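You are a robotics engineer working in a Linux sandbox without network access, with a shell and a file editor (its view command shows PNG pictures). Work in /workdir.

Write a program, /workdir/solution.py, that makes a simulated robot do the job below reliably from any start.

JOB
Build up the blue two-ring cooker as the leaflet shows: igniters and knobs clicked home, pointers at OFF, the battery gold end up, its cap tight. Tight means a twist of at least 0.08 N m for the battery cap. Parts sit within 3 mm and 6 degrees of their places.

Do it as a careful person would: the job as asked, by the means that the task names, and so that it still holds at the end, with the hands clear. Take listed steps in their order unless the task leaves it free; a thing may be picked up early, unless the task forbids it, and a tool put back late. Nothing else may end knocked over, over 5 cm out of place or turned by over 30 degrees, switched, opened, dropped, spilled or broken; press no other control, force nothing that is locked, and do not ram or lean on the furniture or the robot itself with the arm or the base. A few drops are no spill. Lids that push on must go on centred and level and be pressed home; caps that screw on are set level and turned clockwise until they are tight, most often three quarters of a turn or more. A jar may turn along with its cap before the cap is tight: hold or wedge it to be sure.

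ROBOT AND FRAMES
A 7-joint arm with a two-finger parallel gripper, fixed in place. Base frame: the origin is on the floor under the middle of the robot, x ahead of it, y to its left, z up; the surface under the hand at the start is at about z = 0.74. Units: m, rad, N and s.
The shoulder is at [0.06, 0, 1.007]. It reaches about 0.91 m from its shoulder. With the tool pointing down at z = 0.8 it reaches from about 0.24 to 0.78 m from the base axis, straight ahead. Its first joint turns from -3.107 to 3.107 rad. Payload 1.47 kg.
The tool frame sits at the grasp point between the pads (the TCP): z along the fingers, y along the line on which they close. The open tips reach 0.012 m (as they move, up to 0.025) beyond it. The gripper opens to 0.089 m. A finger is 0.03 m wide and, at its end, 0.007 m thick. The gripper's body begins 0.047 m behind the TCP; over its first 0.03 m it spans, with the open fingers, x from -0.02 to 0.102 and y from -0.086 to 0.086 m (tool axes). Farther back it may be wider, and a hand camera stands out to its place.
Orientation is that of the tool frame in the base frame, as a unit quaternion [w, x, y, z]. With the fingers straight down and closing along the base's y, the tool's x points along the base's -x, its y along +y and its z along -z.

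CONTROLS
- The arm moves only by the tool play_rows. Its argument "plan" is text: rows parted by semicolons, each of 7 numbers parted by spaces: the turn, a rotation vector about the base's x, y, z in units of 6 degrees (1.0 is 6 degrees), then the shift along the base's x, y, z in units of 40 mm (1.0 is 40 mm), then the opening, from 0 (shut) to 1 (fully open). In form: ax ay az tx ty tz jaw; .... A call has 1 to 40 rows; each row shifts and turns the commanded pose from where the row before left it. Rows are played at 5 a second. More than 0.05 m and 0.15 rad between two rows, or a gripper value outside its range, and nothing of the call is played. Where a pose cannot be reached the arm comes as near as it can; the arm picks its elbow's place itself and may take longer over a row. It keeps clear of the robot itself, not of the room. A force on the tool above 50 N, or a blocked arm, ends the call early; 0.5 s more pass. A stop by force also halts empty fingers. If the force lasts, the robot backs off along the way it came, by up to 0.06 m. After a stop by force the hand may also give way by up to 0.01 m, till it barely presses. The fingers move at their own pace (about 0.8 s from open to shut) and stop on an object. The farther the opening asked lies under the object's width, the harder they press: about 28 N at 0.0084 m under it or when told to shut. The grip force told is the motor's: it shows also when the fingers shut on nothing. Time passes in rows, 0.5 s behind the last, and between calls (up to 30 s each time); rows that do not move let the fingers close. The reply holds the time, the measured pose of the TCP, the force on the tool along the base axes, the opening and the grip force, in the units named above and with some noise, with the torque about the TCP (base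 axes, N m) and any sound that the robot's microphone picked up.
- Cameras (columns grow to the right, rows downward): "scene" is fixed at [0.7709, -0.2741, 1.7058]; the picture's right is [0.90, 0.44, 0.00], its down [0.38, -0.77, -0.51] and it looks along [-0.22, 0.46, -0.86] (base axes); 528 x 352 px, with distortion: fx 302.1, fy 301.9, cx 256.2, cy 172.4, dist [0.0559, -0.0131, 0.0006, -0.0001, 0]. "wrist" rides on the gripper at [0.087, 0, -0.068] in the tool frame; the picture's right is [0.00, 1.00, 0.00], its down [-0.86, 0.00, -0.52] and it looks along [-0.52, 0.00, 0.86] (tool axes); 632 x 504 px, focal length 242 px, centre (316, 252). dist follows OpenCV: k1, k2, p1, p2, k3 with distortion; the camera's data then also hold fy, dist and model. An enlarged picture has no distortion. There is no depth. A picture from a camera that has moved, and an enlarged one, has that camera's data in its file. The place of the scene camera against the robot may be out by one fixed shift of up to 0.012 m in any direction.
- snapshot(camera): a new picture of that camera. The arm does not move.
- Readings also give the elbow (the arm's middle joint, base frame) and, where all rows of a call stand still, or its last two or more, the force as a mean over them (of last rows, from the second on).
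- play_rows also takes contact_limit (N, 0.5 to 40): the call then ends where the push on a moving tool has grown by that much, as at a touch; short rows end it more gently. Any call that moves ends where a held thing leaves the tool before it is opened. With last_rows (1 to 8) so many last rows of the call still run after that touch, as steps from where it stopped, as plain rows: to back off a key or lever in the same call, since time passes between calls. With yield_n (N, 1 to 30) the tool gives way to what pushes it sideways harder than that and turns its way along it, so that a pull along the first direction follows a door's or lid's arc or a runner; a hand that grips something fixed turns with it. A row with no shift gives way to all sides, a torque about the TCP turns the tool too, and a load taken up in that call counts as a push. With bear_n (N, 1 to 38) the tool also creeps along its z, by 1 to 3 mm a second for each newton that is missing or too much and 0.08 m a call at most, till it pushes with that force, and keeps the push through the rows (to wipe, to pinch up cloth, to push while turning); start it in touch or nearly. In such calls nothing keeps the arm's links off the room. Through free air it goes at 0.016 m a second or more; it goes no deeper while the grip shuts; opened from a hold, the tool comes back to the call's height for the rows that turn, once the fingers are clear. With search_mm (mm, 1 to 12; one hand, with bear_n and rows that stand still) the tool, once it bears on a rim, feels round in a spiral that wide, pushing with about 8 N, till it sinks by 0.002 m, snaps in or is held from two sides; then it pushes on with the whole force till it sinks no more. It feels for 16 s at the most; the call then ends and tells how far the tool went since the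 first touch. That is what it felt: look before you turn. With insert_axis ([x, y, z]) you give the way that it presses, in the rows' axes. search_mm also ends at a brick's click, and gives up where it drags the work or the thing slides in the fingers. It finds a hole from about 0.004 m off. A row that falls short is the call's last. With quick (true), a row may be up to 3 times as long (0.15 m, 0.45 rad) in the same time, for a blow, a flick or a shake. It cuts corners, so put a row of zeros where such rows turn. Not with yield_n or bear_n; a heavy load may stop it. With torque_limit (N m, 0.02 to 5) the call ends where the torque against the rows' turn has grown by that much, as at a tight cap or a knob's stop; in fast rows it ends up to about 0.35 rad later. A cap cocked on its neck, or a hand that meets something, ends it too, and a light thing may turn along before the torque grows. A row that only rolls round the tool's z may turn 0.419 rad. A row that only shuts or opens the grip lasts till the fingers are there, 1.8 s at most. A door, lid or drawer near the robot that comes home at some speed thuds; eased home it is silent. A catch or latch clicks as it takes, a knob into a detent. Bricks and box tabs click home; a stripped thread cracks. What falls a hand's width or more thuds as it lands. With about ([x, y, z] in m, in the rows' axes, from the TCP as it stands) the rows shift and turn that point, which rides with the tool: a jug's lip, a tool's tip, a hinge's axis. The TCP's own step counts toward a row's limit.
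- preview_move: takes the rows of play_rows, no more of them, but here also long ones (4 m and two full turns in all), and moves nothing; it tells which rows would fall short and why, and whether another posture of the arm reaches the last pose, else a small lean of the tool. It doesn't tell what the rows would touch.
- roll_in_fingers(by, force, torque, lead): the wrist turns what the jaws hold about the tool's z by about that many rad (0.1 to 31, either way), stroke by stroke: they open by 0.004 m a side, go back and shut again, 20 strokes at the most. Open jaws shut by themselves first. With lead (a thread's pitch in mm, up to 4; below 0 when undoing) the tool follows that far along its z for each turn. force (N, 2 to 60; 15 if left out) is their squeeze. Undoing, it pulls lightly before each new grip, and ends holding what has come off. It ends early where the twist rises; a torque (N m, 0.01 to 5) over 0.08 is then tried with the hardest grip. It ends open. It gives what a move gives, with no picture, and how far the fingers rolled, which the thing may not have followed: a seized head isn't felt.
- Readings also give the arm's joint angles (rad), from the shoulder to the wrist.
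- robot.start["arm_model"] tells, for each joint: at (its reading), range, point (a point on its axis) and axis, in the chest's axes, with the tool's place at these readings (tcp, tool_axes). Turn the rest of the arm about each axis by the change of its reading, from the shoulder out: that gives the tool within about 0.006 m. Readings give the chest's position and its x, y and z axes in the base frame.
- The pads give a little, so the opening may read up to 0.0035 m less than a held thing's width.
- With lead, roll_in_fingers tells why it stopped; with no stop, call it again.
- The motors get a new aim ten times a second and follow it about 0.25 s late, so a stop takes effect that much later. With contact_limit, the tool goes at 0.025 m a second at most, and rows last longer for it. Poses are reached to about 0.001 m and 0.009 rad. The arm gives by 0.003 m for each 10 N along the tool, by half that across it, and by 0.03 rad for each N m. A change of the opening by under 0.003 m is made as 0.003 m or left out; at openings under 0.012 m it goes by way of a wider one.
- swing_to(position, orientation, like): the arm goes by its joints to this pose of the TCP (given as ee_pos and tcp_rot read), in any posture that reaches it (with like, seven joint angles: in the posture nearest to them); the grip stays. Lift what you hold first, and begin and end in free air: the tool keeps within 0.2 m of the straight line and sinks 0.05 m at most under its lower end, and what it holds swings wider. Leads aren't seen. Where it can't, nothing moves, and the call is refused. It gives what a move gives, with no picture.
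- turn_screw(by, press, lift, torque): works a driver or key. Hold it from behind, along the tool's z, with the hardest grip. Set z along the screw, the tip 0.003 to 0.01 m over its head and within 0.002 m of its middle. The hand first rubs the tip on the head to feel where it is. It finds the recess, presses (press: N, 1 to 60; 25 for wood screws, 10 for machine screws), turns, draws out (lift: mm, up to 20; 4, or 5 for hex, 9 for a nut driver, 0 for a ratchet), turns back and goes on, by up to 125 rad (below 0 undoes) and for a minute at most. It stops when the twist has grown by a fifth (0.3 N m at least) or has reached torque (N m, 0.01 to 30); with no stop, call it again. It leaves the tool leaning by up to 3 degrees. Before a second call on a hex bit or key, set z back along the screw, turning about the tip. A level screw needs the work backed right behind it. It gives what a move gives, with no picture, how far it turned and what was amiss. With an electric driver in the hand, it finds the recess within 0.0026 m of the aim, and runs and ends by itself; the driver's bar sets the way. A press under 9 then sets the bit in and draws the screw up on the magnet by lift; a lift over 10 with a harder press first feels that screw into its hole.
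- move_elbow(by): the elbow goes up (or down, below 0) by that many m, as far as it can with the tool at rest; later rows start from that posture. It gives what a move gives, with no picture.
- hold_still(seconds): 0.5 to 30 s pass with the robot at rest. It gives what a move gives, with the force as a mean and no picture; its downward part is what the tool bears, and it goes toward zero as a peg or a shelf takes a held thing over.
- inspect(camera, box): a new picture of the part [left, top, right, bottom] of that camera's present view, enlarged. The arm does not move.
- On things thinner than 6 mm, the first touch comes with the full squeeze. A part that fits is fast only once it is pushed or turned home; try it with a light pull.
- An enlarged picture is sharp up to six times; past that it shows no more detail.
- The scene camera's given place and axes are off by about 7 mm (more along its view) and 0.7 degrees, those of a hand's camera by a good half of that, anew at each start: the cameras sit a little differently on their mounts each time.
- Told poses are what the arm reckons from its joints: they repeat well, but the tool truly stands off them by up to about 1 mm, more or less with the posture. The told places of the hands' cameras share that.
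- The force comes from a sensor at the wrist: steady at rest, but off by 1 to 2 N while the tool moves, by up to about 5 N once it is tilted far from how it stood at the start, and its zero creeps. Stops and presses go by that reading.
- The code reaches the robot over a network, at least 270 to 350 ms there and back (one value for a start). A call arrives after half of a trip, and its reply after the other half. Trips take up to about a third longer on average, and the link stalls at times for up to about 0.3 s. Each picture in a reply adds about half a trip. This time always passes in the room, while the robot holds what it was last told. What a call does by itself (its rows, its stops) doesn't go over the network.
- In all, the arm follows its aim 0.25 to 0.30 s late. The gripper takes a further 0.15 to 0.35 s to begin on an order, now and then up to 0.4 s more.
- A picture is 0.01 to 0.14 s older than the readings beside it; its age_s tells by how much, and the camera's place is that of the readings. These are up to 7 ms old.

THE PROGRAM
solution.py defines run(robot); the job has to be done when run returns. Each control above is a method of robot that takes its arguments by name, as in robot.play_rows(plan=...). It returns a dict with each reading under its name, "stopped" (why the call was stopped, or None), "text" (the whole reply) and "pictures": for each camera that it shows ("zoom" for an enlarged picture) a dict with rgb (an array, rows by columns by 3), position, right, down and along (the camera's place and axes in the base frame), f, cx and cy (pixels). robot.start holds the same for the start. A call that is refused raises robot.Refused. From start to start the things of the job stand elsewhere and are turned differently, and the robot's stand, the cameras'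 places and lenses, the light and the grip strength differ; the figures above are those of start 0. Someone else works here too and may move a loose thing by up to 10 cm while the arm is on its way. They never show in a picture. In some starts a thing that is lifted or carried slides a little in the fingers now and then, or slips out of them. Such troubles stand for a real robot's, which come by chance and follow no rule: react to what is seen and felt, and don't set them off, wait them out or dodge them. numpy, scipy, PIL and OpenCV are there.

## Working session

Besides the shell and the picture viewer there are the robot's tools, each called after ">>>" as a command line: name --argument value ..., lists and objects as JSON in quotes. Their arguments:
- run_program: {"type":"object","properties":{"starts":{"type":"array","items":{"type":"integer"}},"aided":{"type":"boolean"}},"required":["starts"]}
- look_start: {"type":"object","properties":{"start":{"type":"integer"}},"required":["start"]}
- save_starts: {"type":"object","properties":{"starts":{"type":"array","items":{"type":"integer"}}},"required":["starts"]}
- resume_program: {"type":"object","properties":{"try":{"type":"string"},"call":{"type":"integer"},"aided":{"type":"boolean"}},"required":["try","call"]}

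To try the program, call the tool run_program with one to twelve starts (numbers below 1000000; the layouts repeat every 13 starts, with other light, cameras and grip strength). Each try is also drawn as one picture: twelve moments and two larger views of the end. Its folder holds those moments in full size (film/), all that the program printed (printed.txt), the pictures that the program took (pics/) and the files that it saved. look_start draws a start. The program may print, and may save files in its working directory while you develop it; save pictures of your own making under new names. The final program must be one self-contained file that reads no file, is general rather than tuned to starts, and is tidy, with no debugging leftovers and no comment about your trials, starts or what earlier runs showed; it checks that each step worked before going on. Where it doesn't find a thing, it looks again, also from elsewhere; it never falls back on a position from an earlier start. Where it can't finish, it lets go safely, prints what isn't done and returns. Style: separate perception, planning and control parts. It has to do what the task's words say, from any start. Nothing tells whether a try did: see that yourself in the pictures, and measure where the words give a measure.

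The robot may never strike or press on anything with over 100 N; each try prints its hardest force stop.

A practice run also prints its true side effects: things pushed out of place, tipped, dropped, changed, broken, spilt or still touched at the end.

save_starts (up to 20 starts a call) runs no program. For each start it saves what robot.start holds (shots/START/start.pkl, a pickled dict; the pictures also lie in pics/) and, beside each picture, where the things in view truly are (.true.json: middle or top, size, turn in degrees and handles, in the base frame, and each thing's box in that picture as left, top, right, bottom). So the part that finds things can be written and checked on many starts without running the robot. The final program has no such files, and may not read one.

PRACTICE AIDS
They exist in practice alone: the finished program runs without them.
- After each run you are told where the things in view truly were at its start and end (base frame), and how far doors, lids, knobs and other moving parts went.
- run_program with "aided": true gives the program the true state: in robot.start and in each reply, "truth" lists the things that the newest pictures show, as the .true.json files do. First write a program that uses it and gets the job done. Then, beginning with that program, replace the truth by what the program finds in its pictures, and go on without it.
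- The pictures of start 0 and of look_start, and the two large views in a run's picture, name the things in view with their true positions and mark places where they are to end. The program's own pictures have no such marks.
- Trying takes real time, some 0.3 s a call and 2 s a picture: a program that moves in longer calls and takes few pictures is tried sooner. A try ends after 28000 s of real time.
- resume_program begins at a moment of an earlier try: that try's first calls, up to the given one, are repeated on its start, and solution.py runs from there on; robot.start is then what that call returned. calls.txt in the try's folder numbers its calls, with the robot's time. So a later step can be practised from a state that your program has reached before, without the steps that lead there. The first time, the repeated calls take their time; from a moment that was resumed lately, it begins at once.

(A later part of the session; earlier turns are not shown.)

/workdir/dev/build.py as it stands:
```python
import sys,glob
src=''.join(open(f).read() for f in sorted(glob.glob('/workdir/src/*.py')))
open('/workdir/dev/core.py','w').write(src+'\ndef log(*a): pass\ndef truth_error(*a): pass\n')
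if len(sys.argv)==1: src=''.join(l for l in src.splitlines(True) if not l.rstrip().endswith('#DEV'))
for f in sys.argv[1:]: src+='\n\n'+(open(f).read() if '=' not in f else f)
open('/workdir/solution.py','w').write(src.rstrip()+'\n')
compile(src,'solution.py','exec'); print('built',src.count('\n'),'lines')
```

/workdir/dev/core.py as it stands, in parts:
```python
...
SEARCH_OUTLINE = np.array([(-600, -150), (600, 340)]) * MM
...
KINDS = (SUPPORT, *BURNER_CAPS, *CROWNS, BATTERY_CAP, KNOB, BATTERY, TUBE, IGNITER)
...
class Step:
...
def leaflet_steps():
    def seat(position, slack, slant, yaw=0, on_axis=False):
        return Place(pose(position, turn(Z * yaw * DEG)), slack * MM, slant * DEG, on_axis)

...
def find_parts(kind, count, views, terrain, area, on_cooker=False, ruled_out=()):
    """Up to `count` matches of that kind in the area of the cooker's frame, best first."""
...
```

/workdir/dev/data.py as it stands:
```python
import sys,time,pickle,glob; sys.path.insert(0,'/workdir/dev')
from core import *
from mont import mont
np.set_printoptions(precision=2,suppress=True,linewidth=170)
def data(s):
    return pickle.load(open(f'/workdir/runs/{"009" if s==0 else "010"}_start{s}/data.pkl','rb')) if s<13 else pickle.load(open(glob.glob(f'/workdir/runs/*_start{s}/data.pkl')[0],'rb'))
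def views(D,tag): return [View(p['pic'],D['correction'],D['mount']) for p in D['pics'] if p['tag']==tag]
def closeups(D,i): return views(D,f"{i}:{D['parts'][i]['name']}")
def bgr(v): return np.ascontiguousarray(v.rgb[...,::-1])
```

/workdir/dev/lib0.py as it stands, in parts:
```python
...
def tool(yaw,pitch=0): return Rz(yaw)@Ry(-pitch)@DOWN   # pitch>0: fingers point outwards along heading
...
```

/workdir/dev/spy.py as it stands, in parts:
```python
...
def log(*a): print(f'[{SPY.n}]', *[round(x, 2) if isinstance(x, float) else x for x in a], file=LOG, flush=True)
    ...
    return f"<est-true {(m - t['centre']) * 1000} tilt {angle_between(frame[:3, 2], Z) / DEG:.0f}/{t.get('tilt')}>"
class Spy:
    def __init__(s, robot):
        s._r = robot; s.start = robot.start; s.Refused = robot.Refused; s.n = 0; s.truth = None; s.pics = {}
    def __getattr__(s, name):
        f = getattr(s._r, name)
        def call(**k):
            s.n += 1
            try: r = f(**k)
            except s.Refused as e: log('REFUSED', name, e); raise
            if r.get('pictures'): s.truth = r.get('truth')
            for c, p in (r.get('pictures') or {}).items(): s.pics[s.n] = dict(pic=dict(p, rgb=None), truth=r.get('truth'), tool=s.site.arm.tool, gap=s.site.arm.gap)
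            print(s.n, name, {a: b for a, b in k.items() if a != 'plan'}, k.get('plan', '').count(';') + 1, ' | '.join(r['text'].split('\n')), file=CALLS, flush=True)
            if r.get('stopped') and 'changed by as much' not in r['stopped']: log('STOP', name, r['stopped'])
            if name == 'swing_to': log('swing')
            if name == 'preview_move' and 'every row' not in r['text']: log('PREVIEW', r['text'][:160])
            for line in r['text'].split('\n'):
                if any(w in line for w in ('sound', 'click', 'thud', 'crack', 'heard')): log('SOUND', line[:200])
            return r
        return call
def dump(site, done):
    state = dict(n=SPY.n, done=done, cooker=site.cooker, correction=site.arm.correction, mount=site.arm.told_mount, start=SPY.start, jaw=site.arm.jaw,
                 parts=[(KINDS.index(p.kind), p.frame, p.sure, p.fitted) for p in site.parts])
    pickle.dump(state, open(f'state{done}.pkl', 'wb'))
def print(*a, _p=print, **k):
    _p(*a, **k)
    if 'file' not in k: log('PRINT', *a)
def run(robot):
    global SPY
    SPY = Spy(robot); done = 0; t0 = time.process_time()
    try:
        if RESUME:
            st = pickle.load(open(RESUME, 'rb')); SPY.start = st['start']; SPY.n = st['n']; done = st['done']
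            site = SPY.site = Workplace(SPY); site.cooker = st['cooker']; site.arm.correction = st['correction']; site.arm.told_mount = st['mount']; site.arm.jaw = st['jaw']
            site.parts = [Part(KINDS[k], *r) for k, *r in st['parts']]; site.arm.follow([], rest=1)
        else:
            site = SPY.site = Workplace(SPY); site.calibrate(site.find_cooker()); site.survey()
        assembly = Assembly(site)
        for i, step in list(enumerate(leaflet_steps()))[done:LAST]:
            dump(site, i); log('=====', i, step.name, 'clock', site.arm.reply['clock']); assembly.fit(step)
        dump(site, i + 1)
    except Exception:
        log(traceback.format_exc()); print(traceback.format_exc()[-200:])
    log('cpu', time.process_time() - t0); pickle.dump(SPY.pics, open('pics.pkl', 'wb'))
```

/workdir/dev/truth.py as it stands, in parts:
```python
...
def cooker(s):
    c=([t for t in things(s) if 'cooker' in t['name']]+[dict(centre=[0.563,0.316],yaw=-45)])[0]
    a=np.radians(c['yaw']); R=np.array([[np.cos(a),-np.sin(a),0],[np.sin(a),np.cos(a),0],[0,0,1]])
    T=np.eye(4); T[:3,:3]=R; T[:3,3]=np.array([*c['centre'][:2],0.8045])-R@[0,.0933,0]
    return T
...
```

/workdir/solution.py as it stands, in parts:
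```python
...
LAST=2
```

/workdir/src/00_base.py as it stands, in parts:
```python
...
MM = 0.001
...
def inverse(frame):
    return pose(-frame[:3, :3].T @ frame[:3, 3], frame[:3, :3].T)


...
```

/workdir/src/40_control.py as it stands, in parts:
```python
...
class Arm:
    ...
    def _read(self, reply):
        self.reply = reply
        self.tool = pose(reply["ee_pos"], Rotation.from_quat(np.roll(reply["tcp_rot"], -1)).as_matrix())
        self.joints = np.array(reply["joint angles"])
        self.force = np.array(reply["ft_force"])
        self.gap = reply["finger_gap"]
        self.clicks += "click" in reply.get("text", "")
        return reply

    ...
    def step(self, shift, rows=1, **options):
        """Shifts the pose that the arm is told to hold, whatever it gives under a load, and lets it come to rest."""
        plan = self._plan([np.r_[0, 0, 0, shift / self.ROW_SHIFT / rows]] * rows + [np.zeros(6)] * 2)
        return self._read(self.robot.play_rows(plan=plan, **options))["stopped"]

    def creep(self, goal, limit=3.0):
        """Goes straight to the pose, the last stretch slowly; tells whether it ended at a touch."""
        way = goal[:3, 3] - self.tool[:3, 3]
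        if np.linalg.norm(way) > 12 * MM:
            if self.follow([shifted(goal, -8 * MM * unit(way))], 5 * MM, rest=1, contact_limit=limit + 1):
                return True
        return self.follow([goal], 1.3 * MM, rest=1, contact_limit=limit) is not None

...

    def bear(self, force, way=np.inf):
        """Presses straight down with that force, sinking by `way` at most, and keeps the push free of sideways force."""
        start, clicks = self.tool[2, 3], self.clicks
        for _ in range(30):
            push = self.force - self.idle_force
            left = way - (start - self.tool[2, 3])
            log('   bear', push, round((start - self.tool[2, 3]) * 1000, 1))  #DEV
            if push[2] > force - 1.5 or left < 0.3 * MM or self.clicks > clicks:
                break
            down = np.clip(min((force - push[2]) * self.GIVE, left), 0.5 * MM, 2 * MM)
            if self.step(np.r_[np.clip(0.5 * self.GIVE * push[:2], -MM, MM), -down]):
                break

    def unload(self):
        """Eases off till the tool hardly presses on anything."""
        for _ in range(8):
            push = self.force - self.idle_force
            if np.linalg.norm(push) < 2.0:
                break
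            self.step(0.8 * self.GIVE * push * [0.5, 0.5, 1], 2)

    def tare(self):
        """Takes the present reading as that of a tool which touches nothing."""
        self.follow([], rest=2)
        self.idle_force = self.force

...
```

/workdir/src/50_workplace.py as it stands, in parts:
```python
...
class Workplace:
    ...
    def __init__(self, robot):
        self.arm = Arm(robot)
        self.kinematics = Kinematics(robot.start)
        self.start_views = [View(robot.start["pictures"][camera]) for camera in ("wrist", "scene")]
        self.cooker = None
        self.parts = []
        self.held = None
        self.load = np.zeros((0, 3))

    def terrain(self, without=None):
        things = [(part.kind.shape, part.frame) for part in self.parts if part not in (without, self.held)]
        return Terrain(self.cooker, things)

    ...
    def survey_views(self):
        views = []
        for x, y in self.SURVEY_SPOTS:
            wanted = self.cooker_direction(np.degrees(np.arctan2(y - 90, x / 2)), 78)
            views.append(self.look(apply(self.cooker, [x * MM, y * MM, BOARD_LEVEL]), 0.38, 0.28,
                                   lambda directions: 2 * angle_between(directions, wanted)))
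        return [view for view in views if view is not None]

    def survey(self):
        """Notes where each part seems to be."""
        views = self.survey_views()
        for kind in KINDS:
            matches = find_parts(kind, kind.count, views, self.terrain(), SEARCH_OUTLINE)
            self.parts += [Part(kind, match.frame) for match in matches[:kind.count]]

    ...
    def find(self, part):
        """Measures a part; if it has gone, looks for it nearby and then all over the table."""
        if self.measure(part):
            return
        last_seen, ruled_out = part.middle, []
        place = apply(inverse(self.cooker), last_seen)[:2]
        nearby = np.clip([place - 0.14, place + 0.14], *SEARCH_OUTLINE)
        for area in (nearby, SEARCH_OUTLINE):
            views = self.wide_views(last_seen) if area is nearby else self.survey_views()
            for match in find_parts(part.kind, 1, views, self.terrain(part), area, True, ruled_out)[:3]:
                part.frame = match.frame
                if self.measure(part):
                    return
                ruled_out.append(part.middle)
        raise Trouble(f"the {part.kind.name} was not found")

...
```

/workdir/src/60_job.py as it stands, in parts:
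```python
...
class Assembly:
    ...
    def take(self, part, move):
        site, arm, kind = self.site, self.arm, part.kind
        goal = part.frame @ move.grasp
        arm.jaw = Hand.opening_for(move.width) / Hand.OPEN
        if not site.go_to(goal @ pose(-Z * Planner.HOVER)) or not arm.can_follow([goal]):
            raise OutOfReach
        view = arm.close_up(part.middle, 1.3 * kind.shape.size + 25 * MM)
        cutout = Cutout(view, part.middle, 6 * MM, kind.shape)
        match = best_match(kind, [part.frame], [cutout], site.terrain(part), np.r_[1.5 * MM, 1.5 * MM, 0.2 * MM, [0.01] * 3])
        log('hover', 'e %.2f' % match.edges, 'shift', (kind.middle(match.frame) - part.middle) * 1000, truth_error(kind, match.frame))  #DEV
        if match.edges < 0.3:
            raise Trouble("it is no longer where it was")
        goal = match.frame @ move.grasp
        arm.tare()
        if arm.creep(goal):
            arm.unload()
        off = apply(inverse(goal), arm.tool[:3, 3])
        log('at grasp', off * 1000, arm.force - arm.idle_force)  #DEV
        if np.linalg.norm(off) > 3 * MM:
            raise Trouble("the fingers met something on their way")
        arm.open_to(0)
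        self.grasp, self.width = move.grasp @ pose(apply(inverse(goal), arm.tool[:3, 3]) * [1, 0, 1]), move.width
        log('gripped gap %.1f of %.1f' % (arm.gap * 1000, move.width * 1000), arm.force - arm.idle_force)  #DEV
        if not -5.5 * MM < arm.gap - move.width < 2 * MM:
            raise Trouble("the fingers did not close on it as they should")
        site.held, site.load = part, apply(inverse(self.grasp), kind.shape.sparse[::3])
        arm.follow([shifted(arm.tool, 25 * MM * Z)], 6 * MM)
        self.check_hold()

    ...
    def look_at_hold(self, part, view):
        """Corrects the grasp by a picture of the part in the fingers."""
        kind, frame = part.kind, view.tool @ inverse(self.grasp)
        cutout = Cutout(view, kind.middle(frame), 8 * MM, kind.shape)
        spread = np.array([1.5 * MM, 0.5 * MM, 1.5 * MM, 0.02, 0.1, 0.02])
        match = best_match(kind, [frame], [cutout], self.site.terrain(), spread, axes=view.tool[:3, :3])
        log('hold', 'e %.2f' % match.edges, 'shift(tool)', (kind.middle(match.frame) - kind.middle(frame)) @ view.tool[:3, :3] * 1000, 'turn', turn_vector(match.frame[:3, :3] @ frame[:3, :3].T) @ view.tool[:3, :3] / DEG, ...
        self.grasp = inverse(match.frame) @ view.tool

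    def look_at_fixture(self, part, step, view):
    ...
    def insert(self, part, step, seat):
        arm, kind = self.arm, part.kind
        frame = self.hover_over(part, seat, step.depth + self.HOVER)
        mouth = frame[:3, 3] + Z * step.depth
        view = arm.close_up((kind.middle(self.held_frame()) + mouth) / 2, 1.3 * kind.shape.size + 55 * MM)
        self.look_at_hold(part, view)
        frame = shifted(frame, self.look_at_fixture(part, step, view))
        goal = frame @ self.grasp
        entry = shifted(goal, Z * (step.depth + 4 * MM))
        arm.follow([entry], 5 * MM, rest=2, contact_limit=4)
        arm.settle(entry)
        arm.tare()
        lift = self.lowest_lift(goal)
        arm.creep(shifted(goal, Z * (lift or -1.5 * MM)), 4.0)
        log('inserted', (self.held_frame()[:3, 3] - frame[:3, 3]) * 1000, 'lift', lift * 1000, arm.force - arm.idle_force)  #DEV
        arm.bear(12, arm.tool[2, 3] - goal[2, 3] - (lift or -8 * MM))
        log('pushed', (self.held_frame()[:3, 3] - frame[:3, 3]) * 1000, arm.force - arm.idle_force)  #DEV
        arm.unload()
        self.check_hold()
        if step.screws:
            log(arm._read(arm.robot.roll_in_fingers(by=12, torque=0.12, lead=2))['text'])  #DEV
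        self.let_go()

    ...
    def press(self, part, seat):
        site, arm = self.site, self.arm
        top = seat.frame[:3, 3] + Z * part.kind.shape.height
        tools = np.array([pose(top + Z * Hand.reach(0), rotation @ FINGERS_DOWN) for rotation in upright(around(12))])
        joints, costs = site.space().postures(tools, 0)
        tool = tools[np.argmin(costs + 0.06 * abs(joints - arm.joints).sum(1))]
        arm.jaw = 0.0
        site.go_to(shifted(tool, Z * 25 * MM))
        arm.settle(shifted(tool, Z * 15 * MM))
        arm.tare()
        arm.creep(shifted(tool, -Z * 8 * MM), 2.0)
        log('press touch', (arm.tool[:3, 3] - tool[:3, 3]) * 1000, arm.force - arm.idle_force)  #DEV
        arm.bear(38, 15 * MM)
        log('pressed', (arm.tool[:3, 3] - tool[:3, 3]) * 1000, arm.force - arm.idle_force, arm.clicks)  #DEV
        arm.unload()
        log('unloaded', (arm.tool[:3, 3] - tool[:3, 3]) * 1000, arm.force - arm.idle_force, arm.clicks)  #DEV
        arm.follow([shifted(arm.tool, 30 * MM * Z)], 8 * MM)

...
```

```bash
cd /workdir/runs/011_start11 && cat log.txt; grep -i -m3 click replies.txt
```

```text
[1] swing
[36] calibrated 28 0.15 [ 4.7 -0.7  8.6] [ 422.  -169.7  804.3]
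[46] swing
[59] swing
[74] ===== 0 left igniter clock 151.2
[80] measure igniter e 0.57 c 0.70 moved [-0.2 -0.1 -0.8] <est-true [ 0.1 -0.1  0.6] tilt 90/90>
[80] move seat cost 3.4 w 9 tilt 52
[85] hover e 0.56 shift [ 0.5  0.7 -0. ] <est-true [0.6 0.6 0.6] tilt 90/90>
[88] at grasp [ 0.3  0.2 -0.4] [0.  0.1 0.1]
[89] gripped gap 8.8 of 9.1 [0.2 0.  0. ]
[94] hold e 0.53 shift(tool) [-0.4  0.8 -0.1] turn [ 1.8  0.3 -1.3] before <est-true [0.2 0.7 0.8] tilt 0/1> after <est-true [-0.1  1.4  1.1] tilt 2/1>
[94] fixture [-0.6  1.   0. ]
[100] inserted [-0.5 -0.2  6. ] lift 0.11 [-0.4 -0.2  0.1]
[100]    bear [-0.4 -0.2  0.1] 0.0
[101]    bear [-2.2  0.1  3.7] -0.2
[102]    bear [-3.4  0.   7. ] -0.1
[103]    bear [0.1 0.3 2.9] 4.2
[104]    bear [-0.6  0.4  4.7] 4.3
[105]    bear [-0.1  0.1  7.4] 4.5
[106]    bear [-2.8  0.2 10. ] 4.5
[107]    bear [-2.1  0.8 11.1] 4.6
[107] pushed [-0.  -0.4  1.7] [-2.1  0.8 11.1]
[122] press touch [ 0.3 -0.5 -2.6] [0.2 0.3 1.3]
[122]    bear [0.2 0.3 1.3] 0.0
[123]    bear [ 0.5 -0.1  3.2] 0.1
[124]    bear [-0.6  0.7  6.8] 0.4
[125]    bear [-1.6  0.4  9.8] 0.5
[126]    bear [-1.4  0.6 12.4] 0.7
[127] SOUND heard: snap
[127]    bear [-4.8  0.9 15.4] 1.5
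[128]    bear [-4.8  1.5 18.3] 1.6
[129]    bear [-4.1  0.7 20.9] 1.6
[130]    bear [-5.8  1.1 24.5] 1.6
[131]    bear [-5.   1.4 25.6] 1.7
[132]    bear [-6.1  0.4 28.7] 1.7
[133]    bear [-6.   1.2 31.5] 1.7
[134]    bear [-5.8  1.6 34.3] 1.7
[135]    bear [-4.   0.7 35.1] 1.8
[136]    bear [-4.5  1.  36.9] 1.8
[136] pressed [ 0.5 -0.5 -4.4] [-4.5  1.  36.9] 0
[144] unloaded [-3.9  0.7 -4.1] [ 1.6 -0.2  2.8] 0
[151] seated? e 0.67 [-1.   0.1  0.3] tilt 0.2 <est-true [-0.2  0.   1.1] tilt 0/0> <est-true [ 0.8 -0.1  0.8] tilt 0/0>
[151] ===== 1 right igniter clock 308.2
[157] measure igniter e 0.18 c 0.34 moved [ 7.3 -9.8 -0.3] <est-true [-99.3 222.7 -12.9] tilt 92/90>
[172] measure igniter e 0.13 c 0.85 moved [ 0.1 -0.9  0.4] <est-true [-28.5 222.6  -4. ] tilt 96/90>
[178] measure igniter e 0.10 c 0.15 moved [  9.6 -10.2   6.8] <est-true [ 60.  103.2   8.9] tilt 98/90>
[184] measure igniter e 0.22 c 0.00 moved [-4.7  4.3 -7.5] <est-true [-59.7 153.7 -11.4] tilt 90/90>
[203] swing
[224] measure igniter e 0.19 c 1.00 moved [ -6.5  -9.3 -12.9] <est-true [ 67.9 114.6 -14.8] tilt 91/0>
[231] measure igniter e 0.19 c 0.54 moved [-0.7 -0.   0.1] <est-true [  97.  -359.   -71.9] tilt 92/0>
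[237] measure igniter e 0.54 c 0.46 moved [-0.  -0.3 -0.3] <est-true [-0.   0.5  0.8] tilt 90/90>
[237] move rest cost 6.6 w 9 tilt 0
[241] hover e 0.60 shift [ 0.6 -0.2  0. ] <est-true [0.5 0.3 0.8] tilt 90/90>
[244] at grasp [ 0.5 -0.4 -0.5] [ 0.2 -0.1 -0.1]
[245] gripped gap 8.8 of 9.1 [-0.2  0.2 -0.1]
[250] hold e 0.57 shift(tool) [-0.4  1.1 -0.2] turn [-0.  -0.  -1.1] before <est-true [-0.6  0.7 -0.1] tilt 90/90> after <est-true [ 0.1 -0.2  0.1] tilt 90/90>
[253] set down [-0.5 -0.3  0.3] [-0.4 -0.2  0.3]
[261] measure igniter e 0.53 c 0.75 moved [-0.5  1.2 -0.8] <est-true [-0.3 -0.4  0.4] tilt 90/90>
[261] move seat cost 2.4 w 9 tilt 60
[265] hover e 0.58 shift [ 0.1 -0.4 -0. ] <est-true [-0.2 -0.7  0.4] tilt 90/90>
[268] at grasp [-0.4  0.3  0.4] [-0.2  0.   0. ]
[269] gripped gap 8.8 of 9.1 [ 0.4 -0.4  0.5]
[274] hold e 0.61 shift(tool) [-2.1  0.9  0.9] turn [ 1.   3.6 -0.6] before <est-true [-0.5  0.5  0.7] tilt 0/0> after <est-true [ 0.3 -1.7  1. ] tilt 4/0>
[274] fixture [-0.2 -0.3  0. ]
[277] inserted [ 0.1 -0.1  5.7] lift 1.31 [ 0.  -0.5 -0.2]
[277]    bear [ 0.  -0.5 -0.2] 0.0
[278]    bear [ 0.1 -0.8  0. ] 2.0
[279]    bear [ 1.3 -1.8  0.1] 4.2
[279] pushed [ 0.6 -0.8  1.6] [ 1.3 -1.8  0.1]
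[292] press touch [-0.2 -0.3 -2.7] [-0.2  0.1  0.4]
[292]    bear [-0.2  0.1  0.4] 0.0
[293]    bear [-0.7  0.2  2.9] 0.0
[294]    bear [-2.2  0.9  6.1] 0.1
[295]    bear [-2.6  0.8  8.6] 0.2
[296]    bear [-2.4  1.2 11.8] 0.3
[297] SOUND heard: snap
[297]    bear [-4.9  2.9 14.8] 1.2
[298]    bear [-4.6  2.8 17.2] 1.3
[299]    bear [-5.5  2.1 19.7] 1.3
[300]    bear [-5.2  3.  22.4] 1.3
[301]    bear [-3.9  2.  23. ] 1.3
[302]    bear [-5.3  2.7 26.2] 1.4
[303]    bear [-4.6  2.3 28.5] 1.4
[304]    bear [-5.9  2.8 31.7] 1.4
[305]    bear [-5.2  2.1 34.3] 1.4
[306]    bear [-3.6  2.4 35.2] 1.4
[307]    bear [-3.9  1.5 36.6] 1.4
[307] pressed [-0.4  0.1 -4.1] [-3.9  1.5 36.6] 0
[315] unloaded [-4.1  1.9 -3.9] [ 1.4 -0.4  2.8] 0
[322] seated? e 0.66 [-0.7  0.4 -0.3] tilt 0.1 <est-true [-0.1 -0.3  0.5] tilt 0/0> <est-true [ 0.6 -0.7  0.8] tilt 0/0>
[322] cpu 46.04
```

```bash
cd /workdir/runs/011_start11 && sed -n '99,100p;127p;276,277p' replies.txt | cut -c1-700; head -5 calls.txt | cut -c1-200; python3 - <<'E'
import re,collections
t0=0; T=collections.Counter(); N=collections.Counter(); R=collections.Counter()
for l in open('replies.txt'):
    m=re.search(r'clock: ([\d.]+)',l); n=l.split()[1]; rows=int(re.search(r'\} (\d+) ',l).group(1))
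    k=n+('_c' if 'contact_limit' in l else '')+('_short' if rows<=4 and n=='play_rows' else '')
    N[k]+=1; R[k]+=rows
    if m: t=float(m.group(1)); T[k]+=t-t0; t0=t
for k in N: print(k,N[k],R[k],round(T[k]))
E
```

```text
99 play_rows {} 2 clock: 225.6 | ee_pos: [0.5277, -0.1405, 0.8495] | tcp_rot: [0.291, -0.356, 0.877, 0.141] | ft_force: [-1.0, 0.8, 0.7] | mean force: [-1.22, 0.86, 1.0] | ft_torque: [-0.2, -0.06, -0.11] | finger_gap: 0.0088 | grasp_force: 28.5 | joint angles: [-0.176, 0.211, -0.342, 2.25, 1.051, 0.848, 1.073] | elbow: [0.165, -0.037, 1.2828] | joints allow a turn about the tool's z of: [1.92, -4.189] | chest position: [-0.0, 0.0, 1.0071] | chest axes: [[1.0, 0.0, 0.0], [0.0, 1.0, 0.0], [0.0, 0.0, 1.0]]
100 play_rows {'contact_limit': 4.0} 10 clock: 228.0 | ee_pos: [0.5263, -0.1405, 0.8446] | tcp_rot: [0.295, -0.357, 0.875, 0.14] | ft_force: [-1.4, 0.6, 0.8] | ft_torque: [-0.23, -0.06, -0.13] | finger_gap: 0.0088 | grasp_force: 27.9 | joint angles: [-0.182, 0.218, -0.339, 2.257, 1.073, 0.843, 1.044] | elbow: [0.1669, -0.0369, 1.282] | joints allow a turn about the tool's z of: [1.92, -4.014] | chest position: [-0.0, 0.0, 1.0071] | chest axes: [[1.0, 0.0, 0.0], [0.0, 1.0, 0.0], [0.0, 0.0, 1.0]] | stopped in row 8: the force on the tool changed by as much as was asked; the commanded pose now lies on the row's line, as far along as the tool got
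127 play_rows {} 3 clock: 271.3 | ee_pos: [0.5447, -0.1237, 0.8591] | tcp_rot: [0.001, -0.706, 0.708, -0.001] | ft_force: [-5.2, 0.9, 15.3] | mean force: [-4.84, 0.88, 15.04] | ft_torque: [0.0, 0.13, -0.01] | finger_gap: 0.0 | grasp_force: 22.1 | joint angles: [0.045, 0.244, -0.307, 2.077, 0.099, 0.829, 1.253] | elbow: [0.18, -0.0109, 1.2789] | joints allow a turn about the tool's z of: [1.92, -4.363] | chest position: [-0.0004, 0.0001, 1.0071] | chest axes: [[1.0, 0.0, 0.0004], [0.0, 1.0, -0.0001], [-0.0004, 0.0001, 1.0]] | heard: snap
276 play_rows {} 2 clock: 542.1 | ee_pos: [0.5424, -0.1993, 0.8487] | tcp_rot: [0.211, 0.681, 0.674, -0.196] | ft_force: [0.4, 0.2, -1.6] | mean force: [0.34, -0.01, -1.71] | ft_torque: [-0.16, 0.07, -0.04] | finger_gap: 0.0088 | grasp_force: 27.7 | joint angles: [-0.283, 0.284, 0.072, 2.124, -0.885, 0.794, -1.119] | elbow: [0.188, -0.033, 1.2741] | joints allow a turn about the tool's z of: [4.189, -1.92] | chest position: [-0.0002, 0.0, 1.0067] | chest axes: [[1.0, 0.0, 0.0], [0.0, 1.0, 0.0], [0.0, 0.0, 1.0]]
277 play_rows {'contact_limit': 4.0} 9 clock: 544.5 | ee_pos: [0.5423, -0.1997, 0.8433] | tcp_rot: [0.21, 0.681, 0.674, -0.196] | ft_force: [0.4, -0.3, -1.8] | ft_torque: [-0.1, 0.05, -0.04] | finger_gap: 0.0088 | grasp_force: 28.1 | joint angles: [-0.283, 0.295, 0.068, 2.126, -0.894, 0.785, -1.108] | elbow: [0.1911, -0.034, 1.272] | joints allow a turn about the tool's z of: [4.189, -1.92] | chest position: [-0.0002, 0.0, 1.0067] | chest axes: [[1.0, 0.0, 0.0], [0.0, 1.0, 0.0], [0.0, 0.0, 1.0]] | stopped in row 8: the force on the tool changed by as much as was asked; the commanded pose now lies on the row's line, as far along as the tool got
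1 3.3 s swing_to
2 3.6 s preview_move
3 4.9 s play_rows
4 5.2 s inspect
5 5.9 s preview_move
swing_to 4 4 10
preview_move 73 1034 0
play_rows_short 94 290 150
inspect 62 62 0
play_rows 73 1299 418
play_rows_c 14 119 36
play_rows_c_short 2 8 4
```

```bash
cd /workdir && python3 - <<'E'
p='src/40_control.py'; s=open(p).read()
s=s.replace('''"click" in reply.get("text", "")''','''any(sound in str(reply.get("heard")) for sound in ("snap", "click"))''')
a=s.index("    def bear("); b=s.index("    def tare(")
s=s[:a]+'''    def push_down(self, force, way):
        """Presses straight down with up to that force, till it has sunk by `way` or hears a click, and eases off."""
        start, clicks, told = self.tool[:3, 3], self.clicks, np.zeros(3)
        for _ in range(30):
            push = self.force - self.idle_force
            left = way - (start[2] - self.tool[2, 3])
            log('   bear', push, round((start[2] - self.tool[2, 3]) * 1000, 1))  #DEV
            if push[2] > force - 1.5 or left < 0.3 * MM or self.clicks > clicks:
                break
            down = np.clip(min((force - push[2]) * self.GIVE, left), 0.7 * MM, 2.5 * MM)
            shift = np.r_[np.clip(0.7 * self.GIVE * push[:2], -1.5 * MM, 1.5 * MM), -down]
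            told += shift
            if self.step(shift):
                return
        if np.linalg.norm(self.force - self.idle_force) > 2.0:
            self.step(self.tool[:3, 3] - start - told, 3)

'''+s[b:]
open(p,'w').write(s)
p='src/60_job.py'; s=open(p).read()
s=s.replace('''        if arm.creep(goal):
            arm.unload()
''','''        if arm.creep(goal):
            log('touched on the way')  #DEV
''').replace('''        if arm.creep(goal):
            log('touched on the way')  #DEV
''','''        touched = arm.creep(goal)
''').replace("log('at grasp', off","log('at grasp', touched, off")
s=s.replace('''        log('unloaded', (arm.tool[:3, 3] - tool[:3, 3]) * 1000, arm.force - arm.idle_force, arm.clicks)  #DEV
''','')
s=s.replace("        arm.unload()\n","").replace("arm.bear(","arm.push_down(")
s=s.replace('''        self.grasp = inverse(match.frame) @ view.tool
''','''        keep('hold', kind=KINDS.index(kind), frame=frame, found=match.frame, grasp=self.grasp, width=self.width)  #DEV
        self.grasp = inverse(match.frame) @ view.tool
''')
s=s.replace("0.02, 0.1, 0.02])","0.01, 0.02, 0.01])")
s=s.replace('''        part.frame = match.frame
        return True''','''        keep('seated', kind=KINDS.index(kind), seat=seat.frame, found=match.frame)  #DEV
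        part.frame = match.frame
        return True''')
open(p,'w').write(s)
p='src/50_workplace.py'; s=open(p).read()
s=s.replace('''        views = self.survey_views()
        for kind in KINDS:
            matches = find_parts(kind, kind.count, views, self.terrain(), SEARCH_OUTLINE)''','''        self.overview = self.survey_views()
        for kind in KINDS:
            matches = find_parts(kind, kind.count, self.overview, self.terrain(), SEARCH_OUTLINE)''')
s=s.replace('''        self.parts = []
''','''        self.parts = []
        self.overview = []
''')
open(p,'w').write(s)
p='dev/spy.py'; s=open(p).read()
s=s.replace("class Spy:","KEPT = []; SUBSETS = None\ndef keep(tag, **k): KEPT.append(dict(k, tag=tag, n=max(SPY.pics), parts=[(KINDS.index(p.kind), p.frame, p is SPY.site.held) for p in SPY.site.parts]))\nclass Spy:")
s=s.replace("pickle.dump(SPY.pics, open","pickle.dump((SPY.pics, KEPT), open")
s=s.replace("log('SOUND', line[:200])","log('SOUND', line[:200], [k for k in r if 'hear' in k or 'sound' in k])")
s=s.replace("        for i, step in list(enumerate(leaflet_steps()))[done:LAST]:","        last = LAST\n        if SUBSETS: done, last = SUBSETS[int(round(site.cooker[0, 3] / .02) + round(site.cooker[1, 3] / .02)) % len(SUBSETS)]\n        for i, step in list(enumerate(leaflet_steps()))[done:last]:")
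open(p,'w').write(s)
E
python3 - <<'E'
import sys; sys.path.insert(0,'/workdir/dev')
from data import *
for s in range(13):
    c=data(s)['cooker'][:3,3]; print(s,(c[:2]/.02).round(2),int(round(c[0]/.02)+round(c[1]/.02))%2,end='; ')
E
python3 dev/build.py dev/spy.py "SUBSETS=[(2,10),(10,14)]"
```

```text
0 [24.45  8.94] 1; 1 [22.74 10.69] 0; 2 [24.48 12.49] 0; 3 [22.72  7.15] 0; 4 [22.75 14.22] 1; 5 [22.69 14.2 ] 1; 6 [18.63 -3.51] 1; 7 [27.99  8.95] 1; 8 [20.94  8.87] 0; 9 [22.72 10.64] 0; 10 [18.59 -8.5 ] 0; 11 [21.1  -8.48] 1; 12 [26.24 10.67] 1; built 1931 lines
```

>>> run_program --starts '[1,3,9,4,5,6]' --aided true

```text
start 1: the program ran to its end; ended at 898 s after 471 calls; force stops 0; side effects: none; picture: runs/012_start1/film.png
truly, at the start (base frame, m): mixing tube middle [0.419, 0.469, 0.763], turned 104.0 degrees; large burner crown middle [0.146, 0.447, 0.761], turned -64.0 degrees; large burner cap middle [0.257, 0.426, 0.759], turned -45.0 degrees; round pan support middle [0.273, 0.625, 0.778], turned -108.0 degrees; mixing tube middle [0.701, -0.105, 0.763], turned 59.0 degrees; small burner crown middle [0.663, -0.149, 0.755], turned 36.0 degrees; small burner cap middle [0.61, 0.031, 0.759], turned -9.0 degrees; round pan support middle [0.837, 0.132, 0.779], turned -96.0 degrees; igniter battery middle [0.342, 0.24, 0.777], turned -2.0 degrees; spark igniter middle [0.233, 0.362, 0.756], turned 2.0 degrees; control knob middle [0.256, 0.281, 0.763], turned -3.0 degrees; spark igniter middle [0.518, 0.001, 0.744], turned -35.0 degrees; control knob middle [0.47, 0.047, 0.759], turned 147.0 degrees; battery cap middle [0.41, 0.069, 0.754], turned 145.0 degrees; two-ring cooker body middle [0.52, 0.28, 0.786], turned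 -45.0 degrees; birch plywood board middle [0.499, 0.258, 0.753], turned -45.0 degrees
truly, at the end (base frame, m): large burner crown middle [0.481, 0.358, 0.824], turned -62.0 degrees; large burner cap middle [0.481, 0.358, 0.834], turned -151.0 degrees; round pan support middle [0.481, 0.358, 0.831], turned -135.0 degrees; small burner crown middle [0.6, 0.24, 0.824], turned 35.0 degrees; small burner cap middle [0.6, 0.239, 0.834], turned 171.0 degrees; round pan support middle [0.6, 0.24, 0.831], turned -135.0 degrees; igniter battery middle [0.342, 0.24, 0.777], turned -2.0 degrees; spark igniter middle [0.233, 0.362, 0.756], turned 2.0 degrees; control knob middle [0.256, 0.281, 0.763], turned -3.0 degrees; spark igniter middle [0.518, 0.001, 0.744], turned -35.0 degrees; control knob middle [0.47, 0.047, 0.758], turned 147.0 degrees; battery cap middle [0.41, 0.069, 0.754], turned 145.0 degrees; two-ring cooker body middle [0.521, 0.28, 0.786], turned -45.0 degrees; birch plywood board middle [0.499, 0.258, 0.753], turned -45.0 degrees; leaflet middle [0.705, 0.502, 0.873], turned -45.0 degrees
right mixing tube: no way to take it was found
right mixing tube: no way to take it was found

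start 3: the program ran to its end; ended at 1021 s after 507 calls; force stops 0; side effects: none; picture: runs/012_start3/film.png
truly, at the start (base frame, m): mixing tube middle [0.095, 0.421, 0.748], turned -133.0 degrees; large burner crown middle [0.369, 0.399, 0.761], turned -28.0 degrees; large burner cap middle [0.272, 0.343, 0.759], turned -45.0 degrees; round pan support middle [0.289, 0.553, 0.778], turned 1.0 degrees; mixing tube middle [0.772, -0.182, 0.748], turned -135.0 degrees; small burner crown middle [0.595, -0.134, 0.761], turned -109.0 degrees; small burner cap middle [0.629, -0.023, 0.759], turned -24.0 degrees; round pan support middle [0.813, 0.007, 0.779], turned 120.0 degrees; igniter battery middle [0.392, 0.121, 0.777], turned 76.0 degrees; spark igniter middle [0.217, 0.224, 0.744], turned 149.0 degrees; control knob middle [0.306, 0.14, 0.759], turned -117.0 degrees; spark igniter middle [0.546, -0.034, 0.756], turned 122.0 degrees; control knob middle [0.465, -0.004, 0.763], turned -130.0 degrees; battery cap middle [0.419, 0.082, 0.766], turned 112.0 degrees; two-ring cooker body middle [0.52, 0.209, 0.786], turned -45.0 degrees; birch plywood board middle [0.499, 0.187, 0.753], turned -45.0 degrees
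truly, at the end (base frame, m): large burner crown middle [0.481, 0.288, 0.824], turned -28.0 degrees; large burner cap middle [0.481, 0.288, 0.834], turned -15.0 degrees; round pan support middle [0.6, 0.17, 0.831], turned -45.0 degrees; small burner crown middle [0.599, 0.17, 0.824], turned 132.0 degrees; small burner cap middle [0.6, 0.17, 0.834], turned 5.0 degrees; round pan support middle [0.481, 0.288, 0.831], turned 45.0 degrees; igniter battery middle [0.393, 0.121, 0.777], turned 76.0 degrees; spark igniter middle [0.217, 0.224, 0.744], turned 149.0 degrees; control knob middle [0.306, 0.14, 0.758], turned -117.0 degrees; spark igniter middle [0.546, -0.034, 0.757], turned 122.0 degrees; control knob middle [0.465, -0.004, 0.763], turned -130.0 degrees; battery cap middle [0.419, 0.082, 0.766], turned 112.0 degrees; two-ring cooker body middle [0.521, 0.209, 0.786], turned -45.0 degrees; birch plywood board middle [0.499, 0.187, 0.753], turned -45.0 degrees; leaflet middle [0.68, 0.464, 0.873], turned -47.0 degrees
right pan support: the fingers are empty

start 9: the program ran to its end; ended at 833 s after 437 calls; force stops 0; side effects: none; picture: runs/012_start9/film.png
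truly, at the start (base frame, m): mixing tube middle [0.168, 0.404, 0.763], turned -126.0 degrees; large burner crown middle [0.238, 0.489, 0.761], turned 47.0 degrees; large burner cap middle [0.288, 0.398, 0.759], turned 21.0 degrees; round pan support middle [0.34, 0.629, 0.777], turned -9.0 degrees; mixing tube middle [0.578, -0.074, 0.748], turned 132.0 degrees; small burner crown middle [0.652, -0.112, 0.761], turned -72.0 degrees; small burner cap middle [0.617, 0.024, 0.759], turned -63.0 degrees; round pan support middle [0.723, 0.109, 0.779], turned 44.0 degrees; igniter battery middle [0.361, 0.205, 0.777], turned -45.0 degrees; spark igniter middle [0.242, 0.268, 0.744], turned -139.0 degrees; control knob middle [0.333, 0.24, 0.763], turned 114.0 degrees; spark igniter middle [0.552, 0.017, 0.756], turned 139.0 degrees; control knob middle [0.518, 0.056, 0.763], turned -57.0 degrees; battery cap middle [0.445, 0.12, 0.766], turned -45.0 degrees; two-ring cooker body middle [0.52, 0.28, 0.786], turned -45.0 degrees; birch plywood board middle [0.499, 0.258, 0.753], turned -45.0 degrees
truly, at the end (base frame, m): large burner crown middle [0.481, 0.359, 0.824], turned 49.0 degrees; large burner cap middle [0.481, 0.359, 0.834], turned 38.0 degrees; round pan support middle [0.599, 0.239, 0.831], turned -45.0 degrees; small burner crown middle [0.599, 0.239, 0.824], turned -72.0 degrees; small burner cap middle [0.599, 0.238, 0.834], turned -78.0 degrees; round pan support middle [0.481, 0.359, 0.831], turned -45.0 degrees; igniter battery middle [0.361, 0.205, 0.777], turned -45.0 degrees; spark igniter middle [0.242, 0.268, 0.744], turned -139.0 degrees; control knob middle [0.333, 0.24, 0.763], turned 114.0 degrees; spark igniter middle [0.55, 0.018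, 0.757], turned 136.0 degrees; control knob middle [0.518, 0.056, 0.763], turned -57.0 degrees; battery cap middle [0.446, 0.12, 0.766], turned -45.0 degrees; two-ring cooker body middle [0.521, 0.28, 0.786], turned -45.0 degrees; birch plywood board middle [0.499, 0.258, 0.753], turned -45.0 degrees; leaflet middle [0.765, 0.447, 0.873], turned -47.0 degrees
left mixing tube: the fingers did not close on it as they should

start 4: the program ran to its end; ended at 498 s after 257 calls; force stops 0; side effects: none; picture: runs/012_start4/film.png
truly, at the start (base frame, m): mixing tube middle [0.314, 0.539, 0.763], turned 40.0 degrees; large burner crown middle [0.124, 0.484, 0.761], turned 40.0 degrees; large burner cap middle [0.281, 0.458, 0.759], turned 138.0 degrees; round pan support middle [0.197, 0.646, 0.779], turned 167.0 degrees; mixing tube middle [0.784, 0.037, 0.763], turned -34.0 degrees; small burner crown middle [0.643, -0.01, 0.761], turned 12.0 degrees; small burner cap middle [0.634, 0.098, 0.759], turned -70.0 degrees; round pan support middle [0.808, 0.188, 0.779], turned -146.0 degrees; igniter battery middle [0.361, 0.276, 0.777], turned -45.0 degrees; spark igniter middle [0.273, 0.386, 0.756], turned -8.0 degrees; control knob middle [0.301, 0.336, 0.763], turned -70.0 degrees; spark igniter middle [0.572, 0.13, 0.756], turned 116.0 degrees; control knob middle [0.506, 0.113, 0.763], turned -150.0 degrees; battery cap middle [0.468, 0.178, 0.766], turned -64.0 degrees; two-ring cooker body middle [0.52, 0.351, 0.786], turned -45.0 degrees; birch plywood board middle [0.499, 0.329, 0.753], turned -45.0 degrees
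truly, at the end (base frame, m): mixing tube middle [0.314, 0.539, 0.763], turned 40.0 degrees; large burner crown middle [0.124, 0.485, 0.761], turned 40.0 degrees; large burner cap middle [0.282, 0.458, 0.759], turned 138.0 degrees; round pan support middle [0.197, 0.646, 0.779], turned 167.0 degrees; mixing tube middle [0.784, 0.038, 0.763], turned -34.0 degrees; small burner crown middle [0.644, -0.01, 0.761], turned 12.0 degrees; small burner cap middle [0.634, 0.098, 0.759], turned -70.0 degrees; round pan support middle [0.808, 0.188, 0.779], turned -146.0 degrees; spark igniter middle [0.273, 0.387, 0.757], turned -8.0 degrees; control knob middle [0.402, 0.348, 0.822], turned -49.0 degrees; spark igniter middle [0.572, 0.131, 0.757], turned 116.0 degrees; control knob middle [0.514, 0.225, 0.816], turned -45.0 degrees; battery cap middle [0.458, 0.288, 0.824], turned -28.0 degrees; two-ring cooker body middle [0.521, 0.351, 0.786], turned -45.0 degrees; birch plywood board middle [0.499, 0.329, 0.753], turned -45.0 degrees

start 5: the program ran to its end; ended at 630 s after 316 calls; force stops 0; side effects: none; picture: runs/012_start5/film.png
truly, at the start (base frame, m): mixing tube middle [0.178, 0.578, 0.763], turned 25.0 degrees; large burner crown middle [0.115, 0.523, 0.761], turned 17.0 degrees; large burner cap middle [0.274, 0.485, 0.759], turned -57.0 degrees; round pan support middle [0.328, 0.677, 0.779], turned -104.0 degrees; mixing tube middle [0.419, 0.246, 0.763], turned -139.0 degrees; small burner crown middle [0.751, -0.018, 0.761], turned 138.0 degrees; small burner cap middle [0.7, 0.075, 0.759], turned 12.0 degrees; round pan support middle [0.849, 0.159, 0.779], turned -3.0 degrees; igniter battery middle [0.321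, 0.237, 0.747], turned 137.0 degrees; spark igniter middle [0.294, 0.419, 0.756], turned 15.0 degrees; control knob middle [0.271, 0.357, 0.763], turned 101.0 degrees; spark igniter middle [0.55, 0.032, 0.744], turned 152.0 degrees; control knob middle [0.452, 0.132, 0.758], turned -119.0 degrees; battery cap middle [0.371, 0.183, 0.754], turned 123.0 degrees; two-ring cooker body middle [0.52, 0.351, 0.786], turned -45.0 degrees; birch plywood board middle [0.499, 0.329, 0.753], turned -45.0 degrees
truly, at the end (base frame, m): large burner crown middle [0.115, 0.523, 0.761], turned 17.0 degrees; large burner cap middle [0.274, 0.485, 0.759], turned -57.0 degrees; round pan support middle [0.328, 0.678, 0.779], turned -104.0 degrees; mixing tube middle [0.419, 0.246, 0.763], turned -139.0 degrees; small burner crown middle [0.751, -0.018, 0.761], turned 138.0 degrees; small burner cap middle [0.7, 0.075, 0.759], turned 12.0 degrees; round pan support middle [0.849, 0.159, 0.779], turned -3.0 degrees; control knob middle [0.395, 0.344, 0.816], turned -44.0 degrees; control knob middle [0.513, 0.225, 0.816], turned -45.0 degrees; battery cap middle [0.457, 0.288, 0.824], turned -118.0 degrees; two-ring cooker body middle [0.52, 0.351, 0.786], turned -45.0 degrees; birch plywood board middle [0.499, 0.329, 0.753], turned -45.0 degrees; leaflet middle [0.718, 0.568, 0.873], turned -31.0 degrees

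start 6: the program ran to its end; ended at 597 s after 282 calls; force stops 0; side effects: none; picture: runs/012_start6/film.png
truly, at the start (base frame, m): mixing tube middle [0.266, 0.126, 0.751], turned -92.0 degrees; large burner crown middle [0.343, 0.332, 0.761], turned 6.0 degrees; large burner cap middle [0.383, 0.22, 0.759], turned -90.0 degrees; round pan support middle [0.517, 0.262, 0.779], turned 77.0 degrees; mixing tube middle [0.309, -0.432, 0.763], turned -113.0 degrees; small burner crown middle [0.304, -0.511, 0.755], turned -72.0 degrees; small burner cap middle [0.417, -0.349, 0.759], turned -94.0 degrees; round pan support middle [0.548, -0.43, 0.779], turned 72.0 degrees; igniter battery middle [0.244, -0.01, 0.747], turned -89.0 degrees; spark igniter middle [0.319, 0.202, 0.756], turned 77.0 degrees; control knob middle [0.304, 0.048, 0.763], turned 31.0 degrees; spark igniter middle [0.351, -0.334, 0.756], turned -28.0 degrees; control knob middle [0.3, -0.215, 0.763], turned -65.0 degrees; battery cap middle [0.3, -0.13, 0.766], turned -90.0 degrees
truly, at the end (base frame, m): mixing tube middle [0.266, 0.126, 0.751], turned -92.0 degrees; large burner crown middle [0.343, 0.332, 0.761], turned 6.0 degrees; large burner cap middle [0.383, 0.22, 0.759], turned -90.0 degrees; round pan support middle [0.517, 0.262, 0.779], turned 77.0 degrees; small burner cap middle [0.417, -0.349, 0.759], turned -94.0 degrees; round pan support middle [0.548, -0.43, 0.779], turned 72.0 degrees; spark igniter middle [0.319, 0.202, 0.756], turned 77.0 degrees; control knob middle [0.372, 0.014, 0.816], turned -90.0 degrees; spark igniter middle [0.351, -0.334, 0.756], turned -28.0 degrees; control knob middle [0.372, -0.154, 0.816], turned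 -89.0 degrees; battery cap middle [0.377, -0.07, 0.824], turned 137.0 degrees; two-ring cooker body middle [0.466, -0.07, 0.786], turned -90.0 degrees; birch plywood board middle [0.435, -0.07, 0.753], turned -90.0 degrees; leaflet middle [0.726, -0.066, 0.873], turned -95.0 degrees
```

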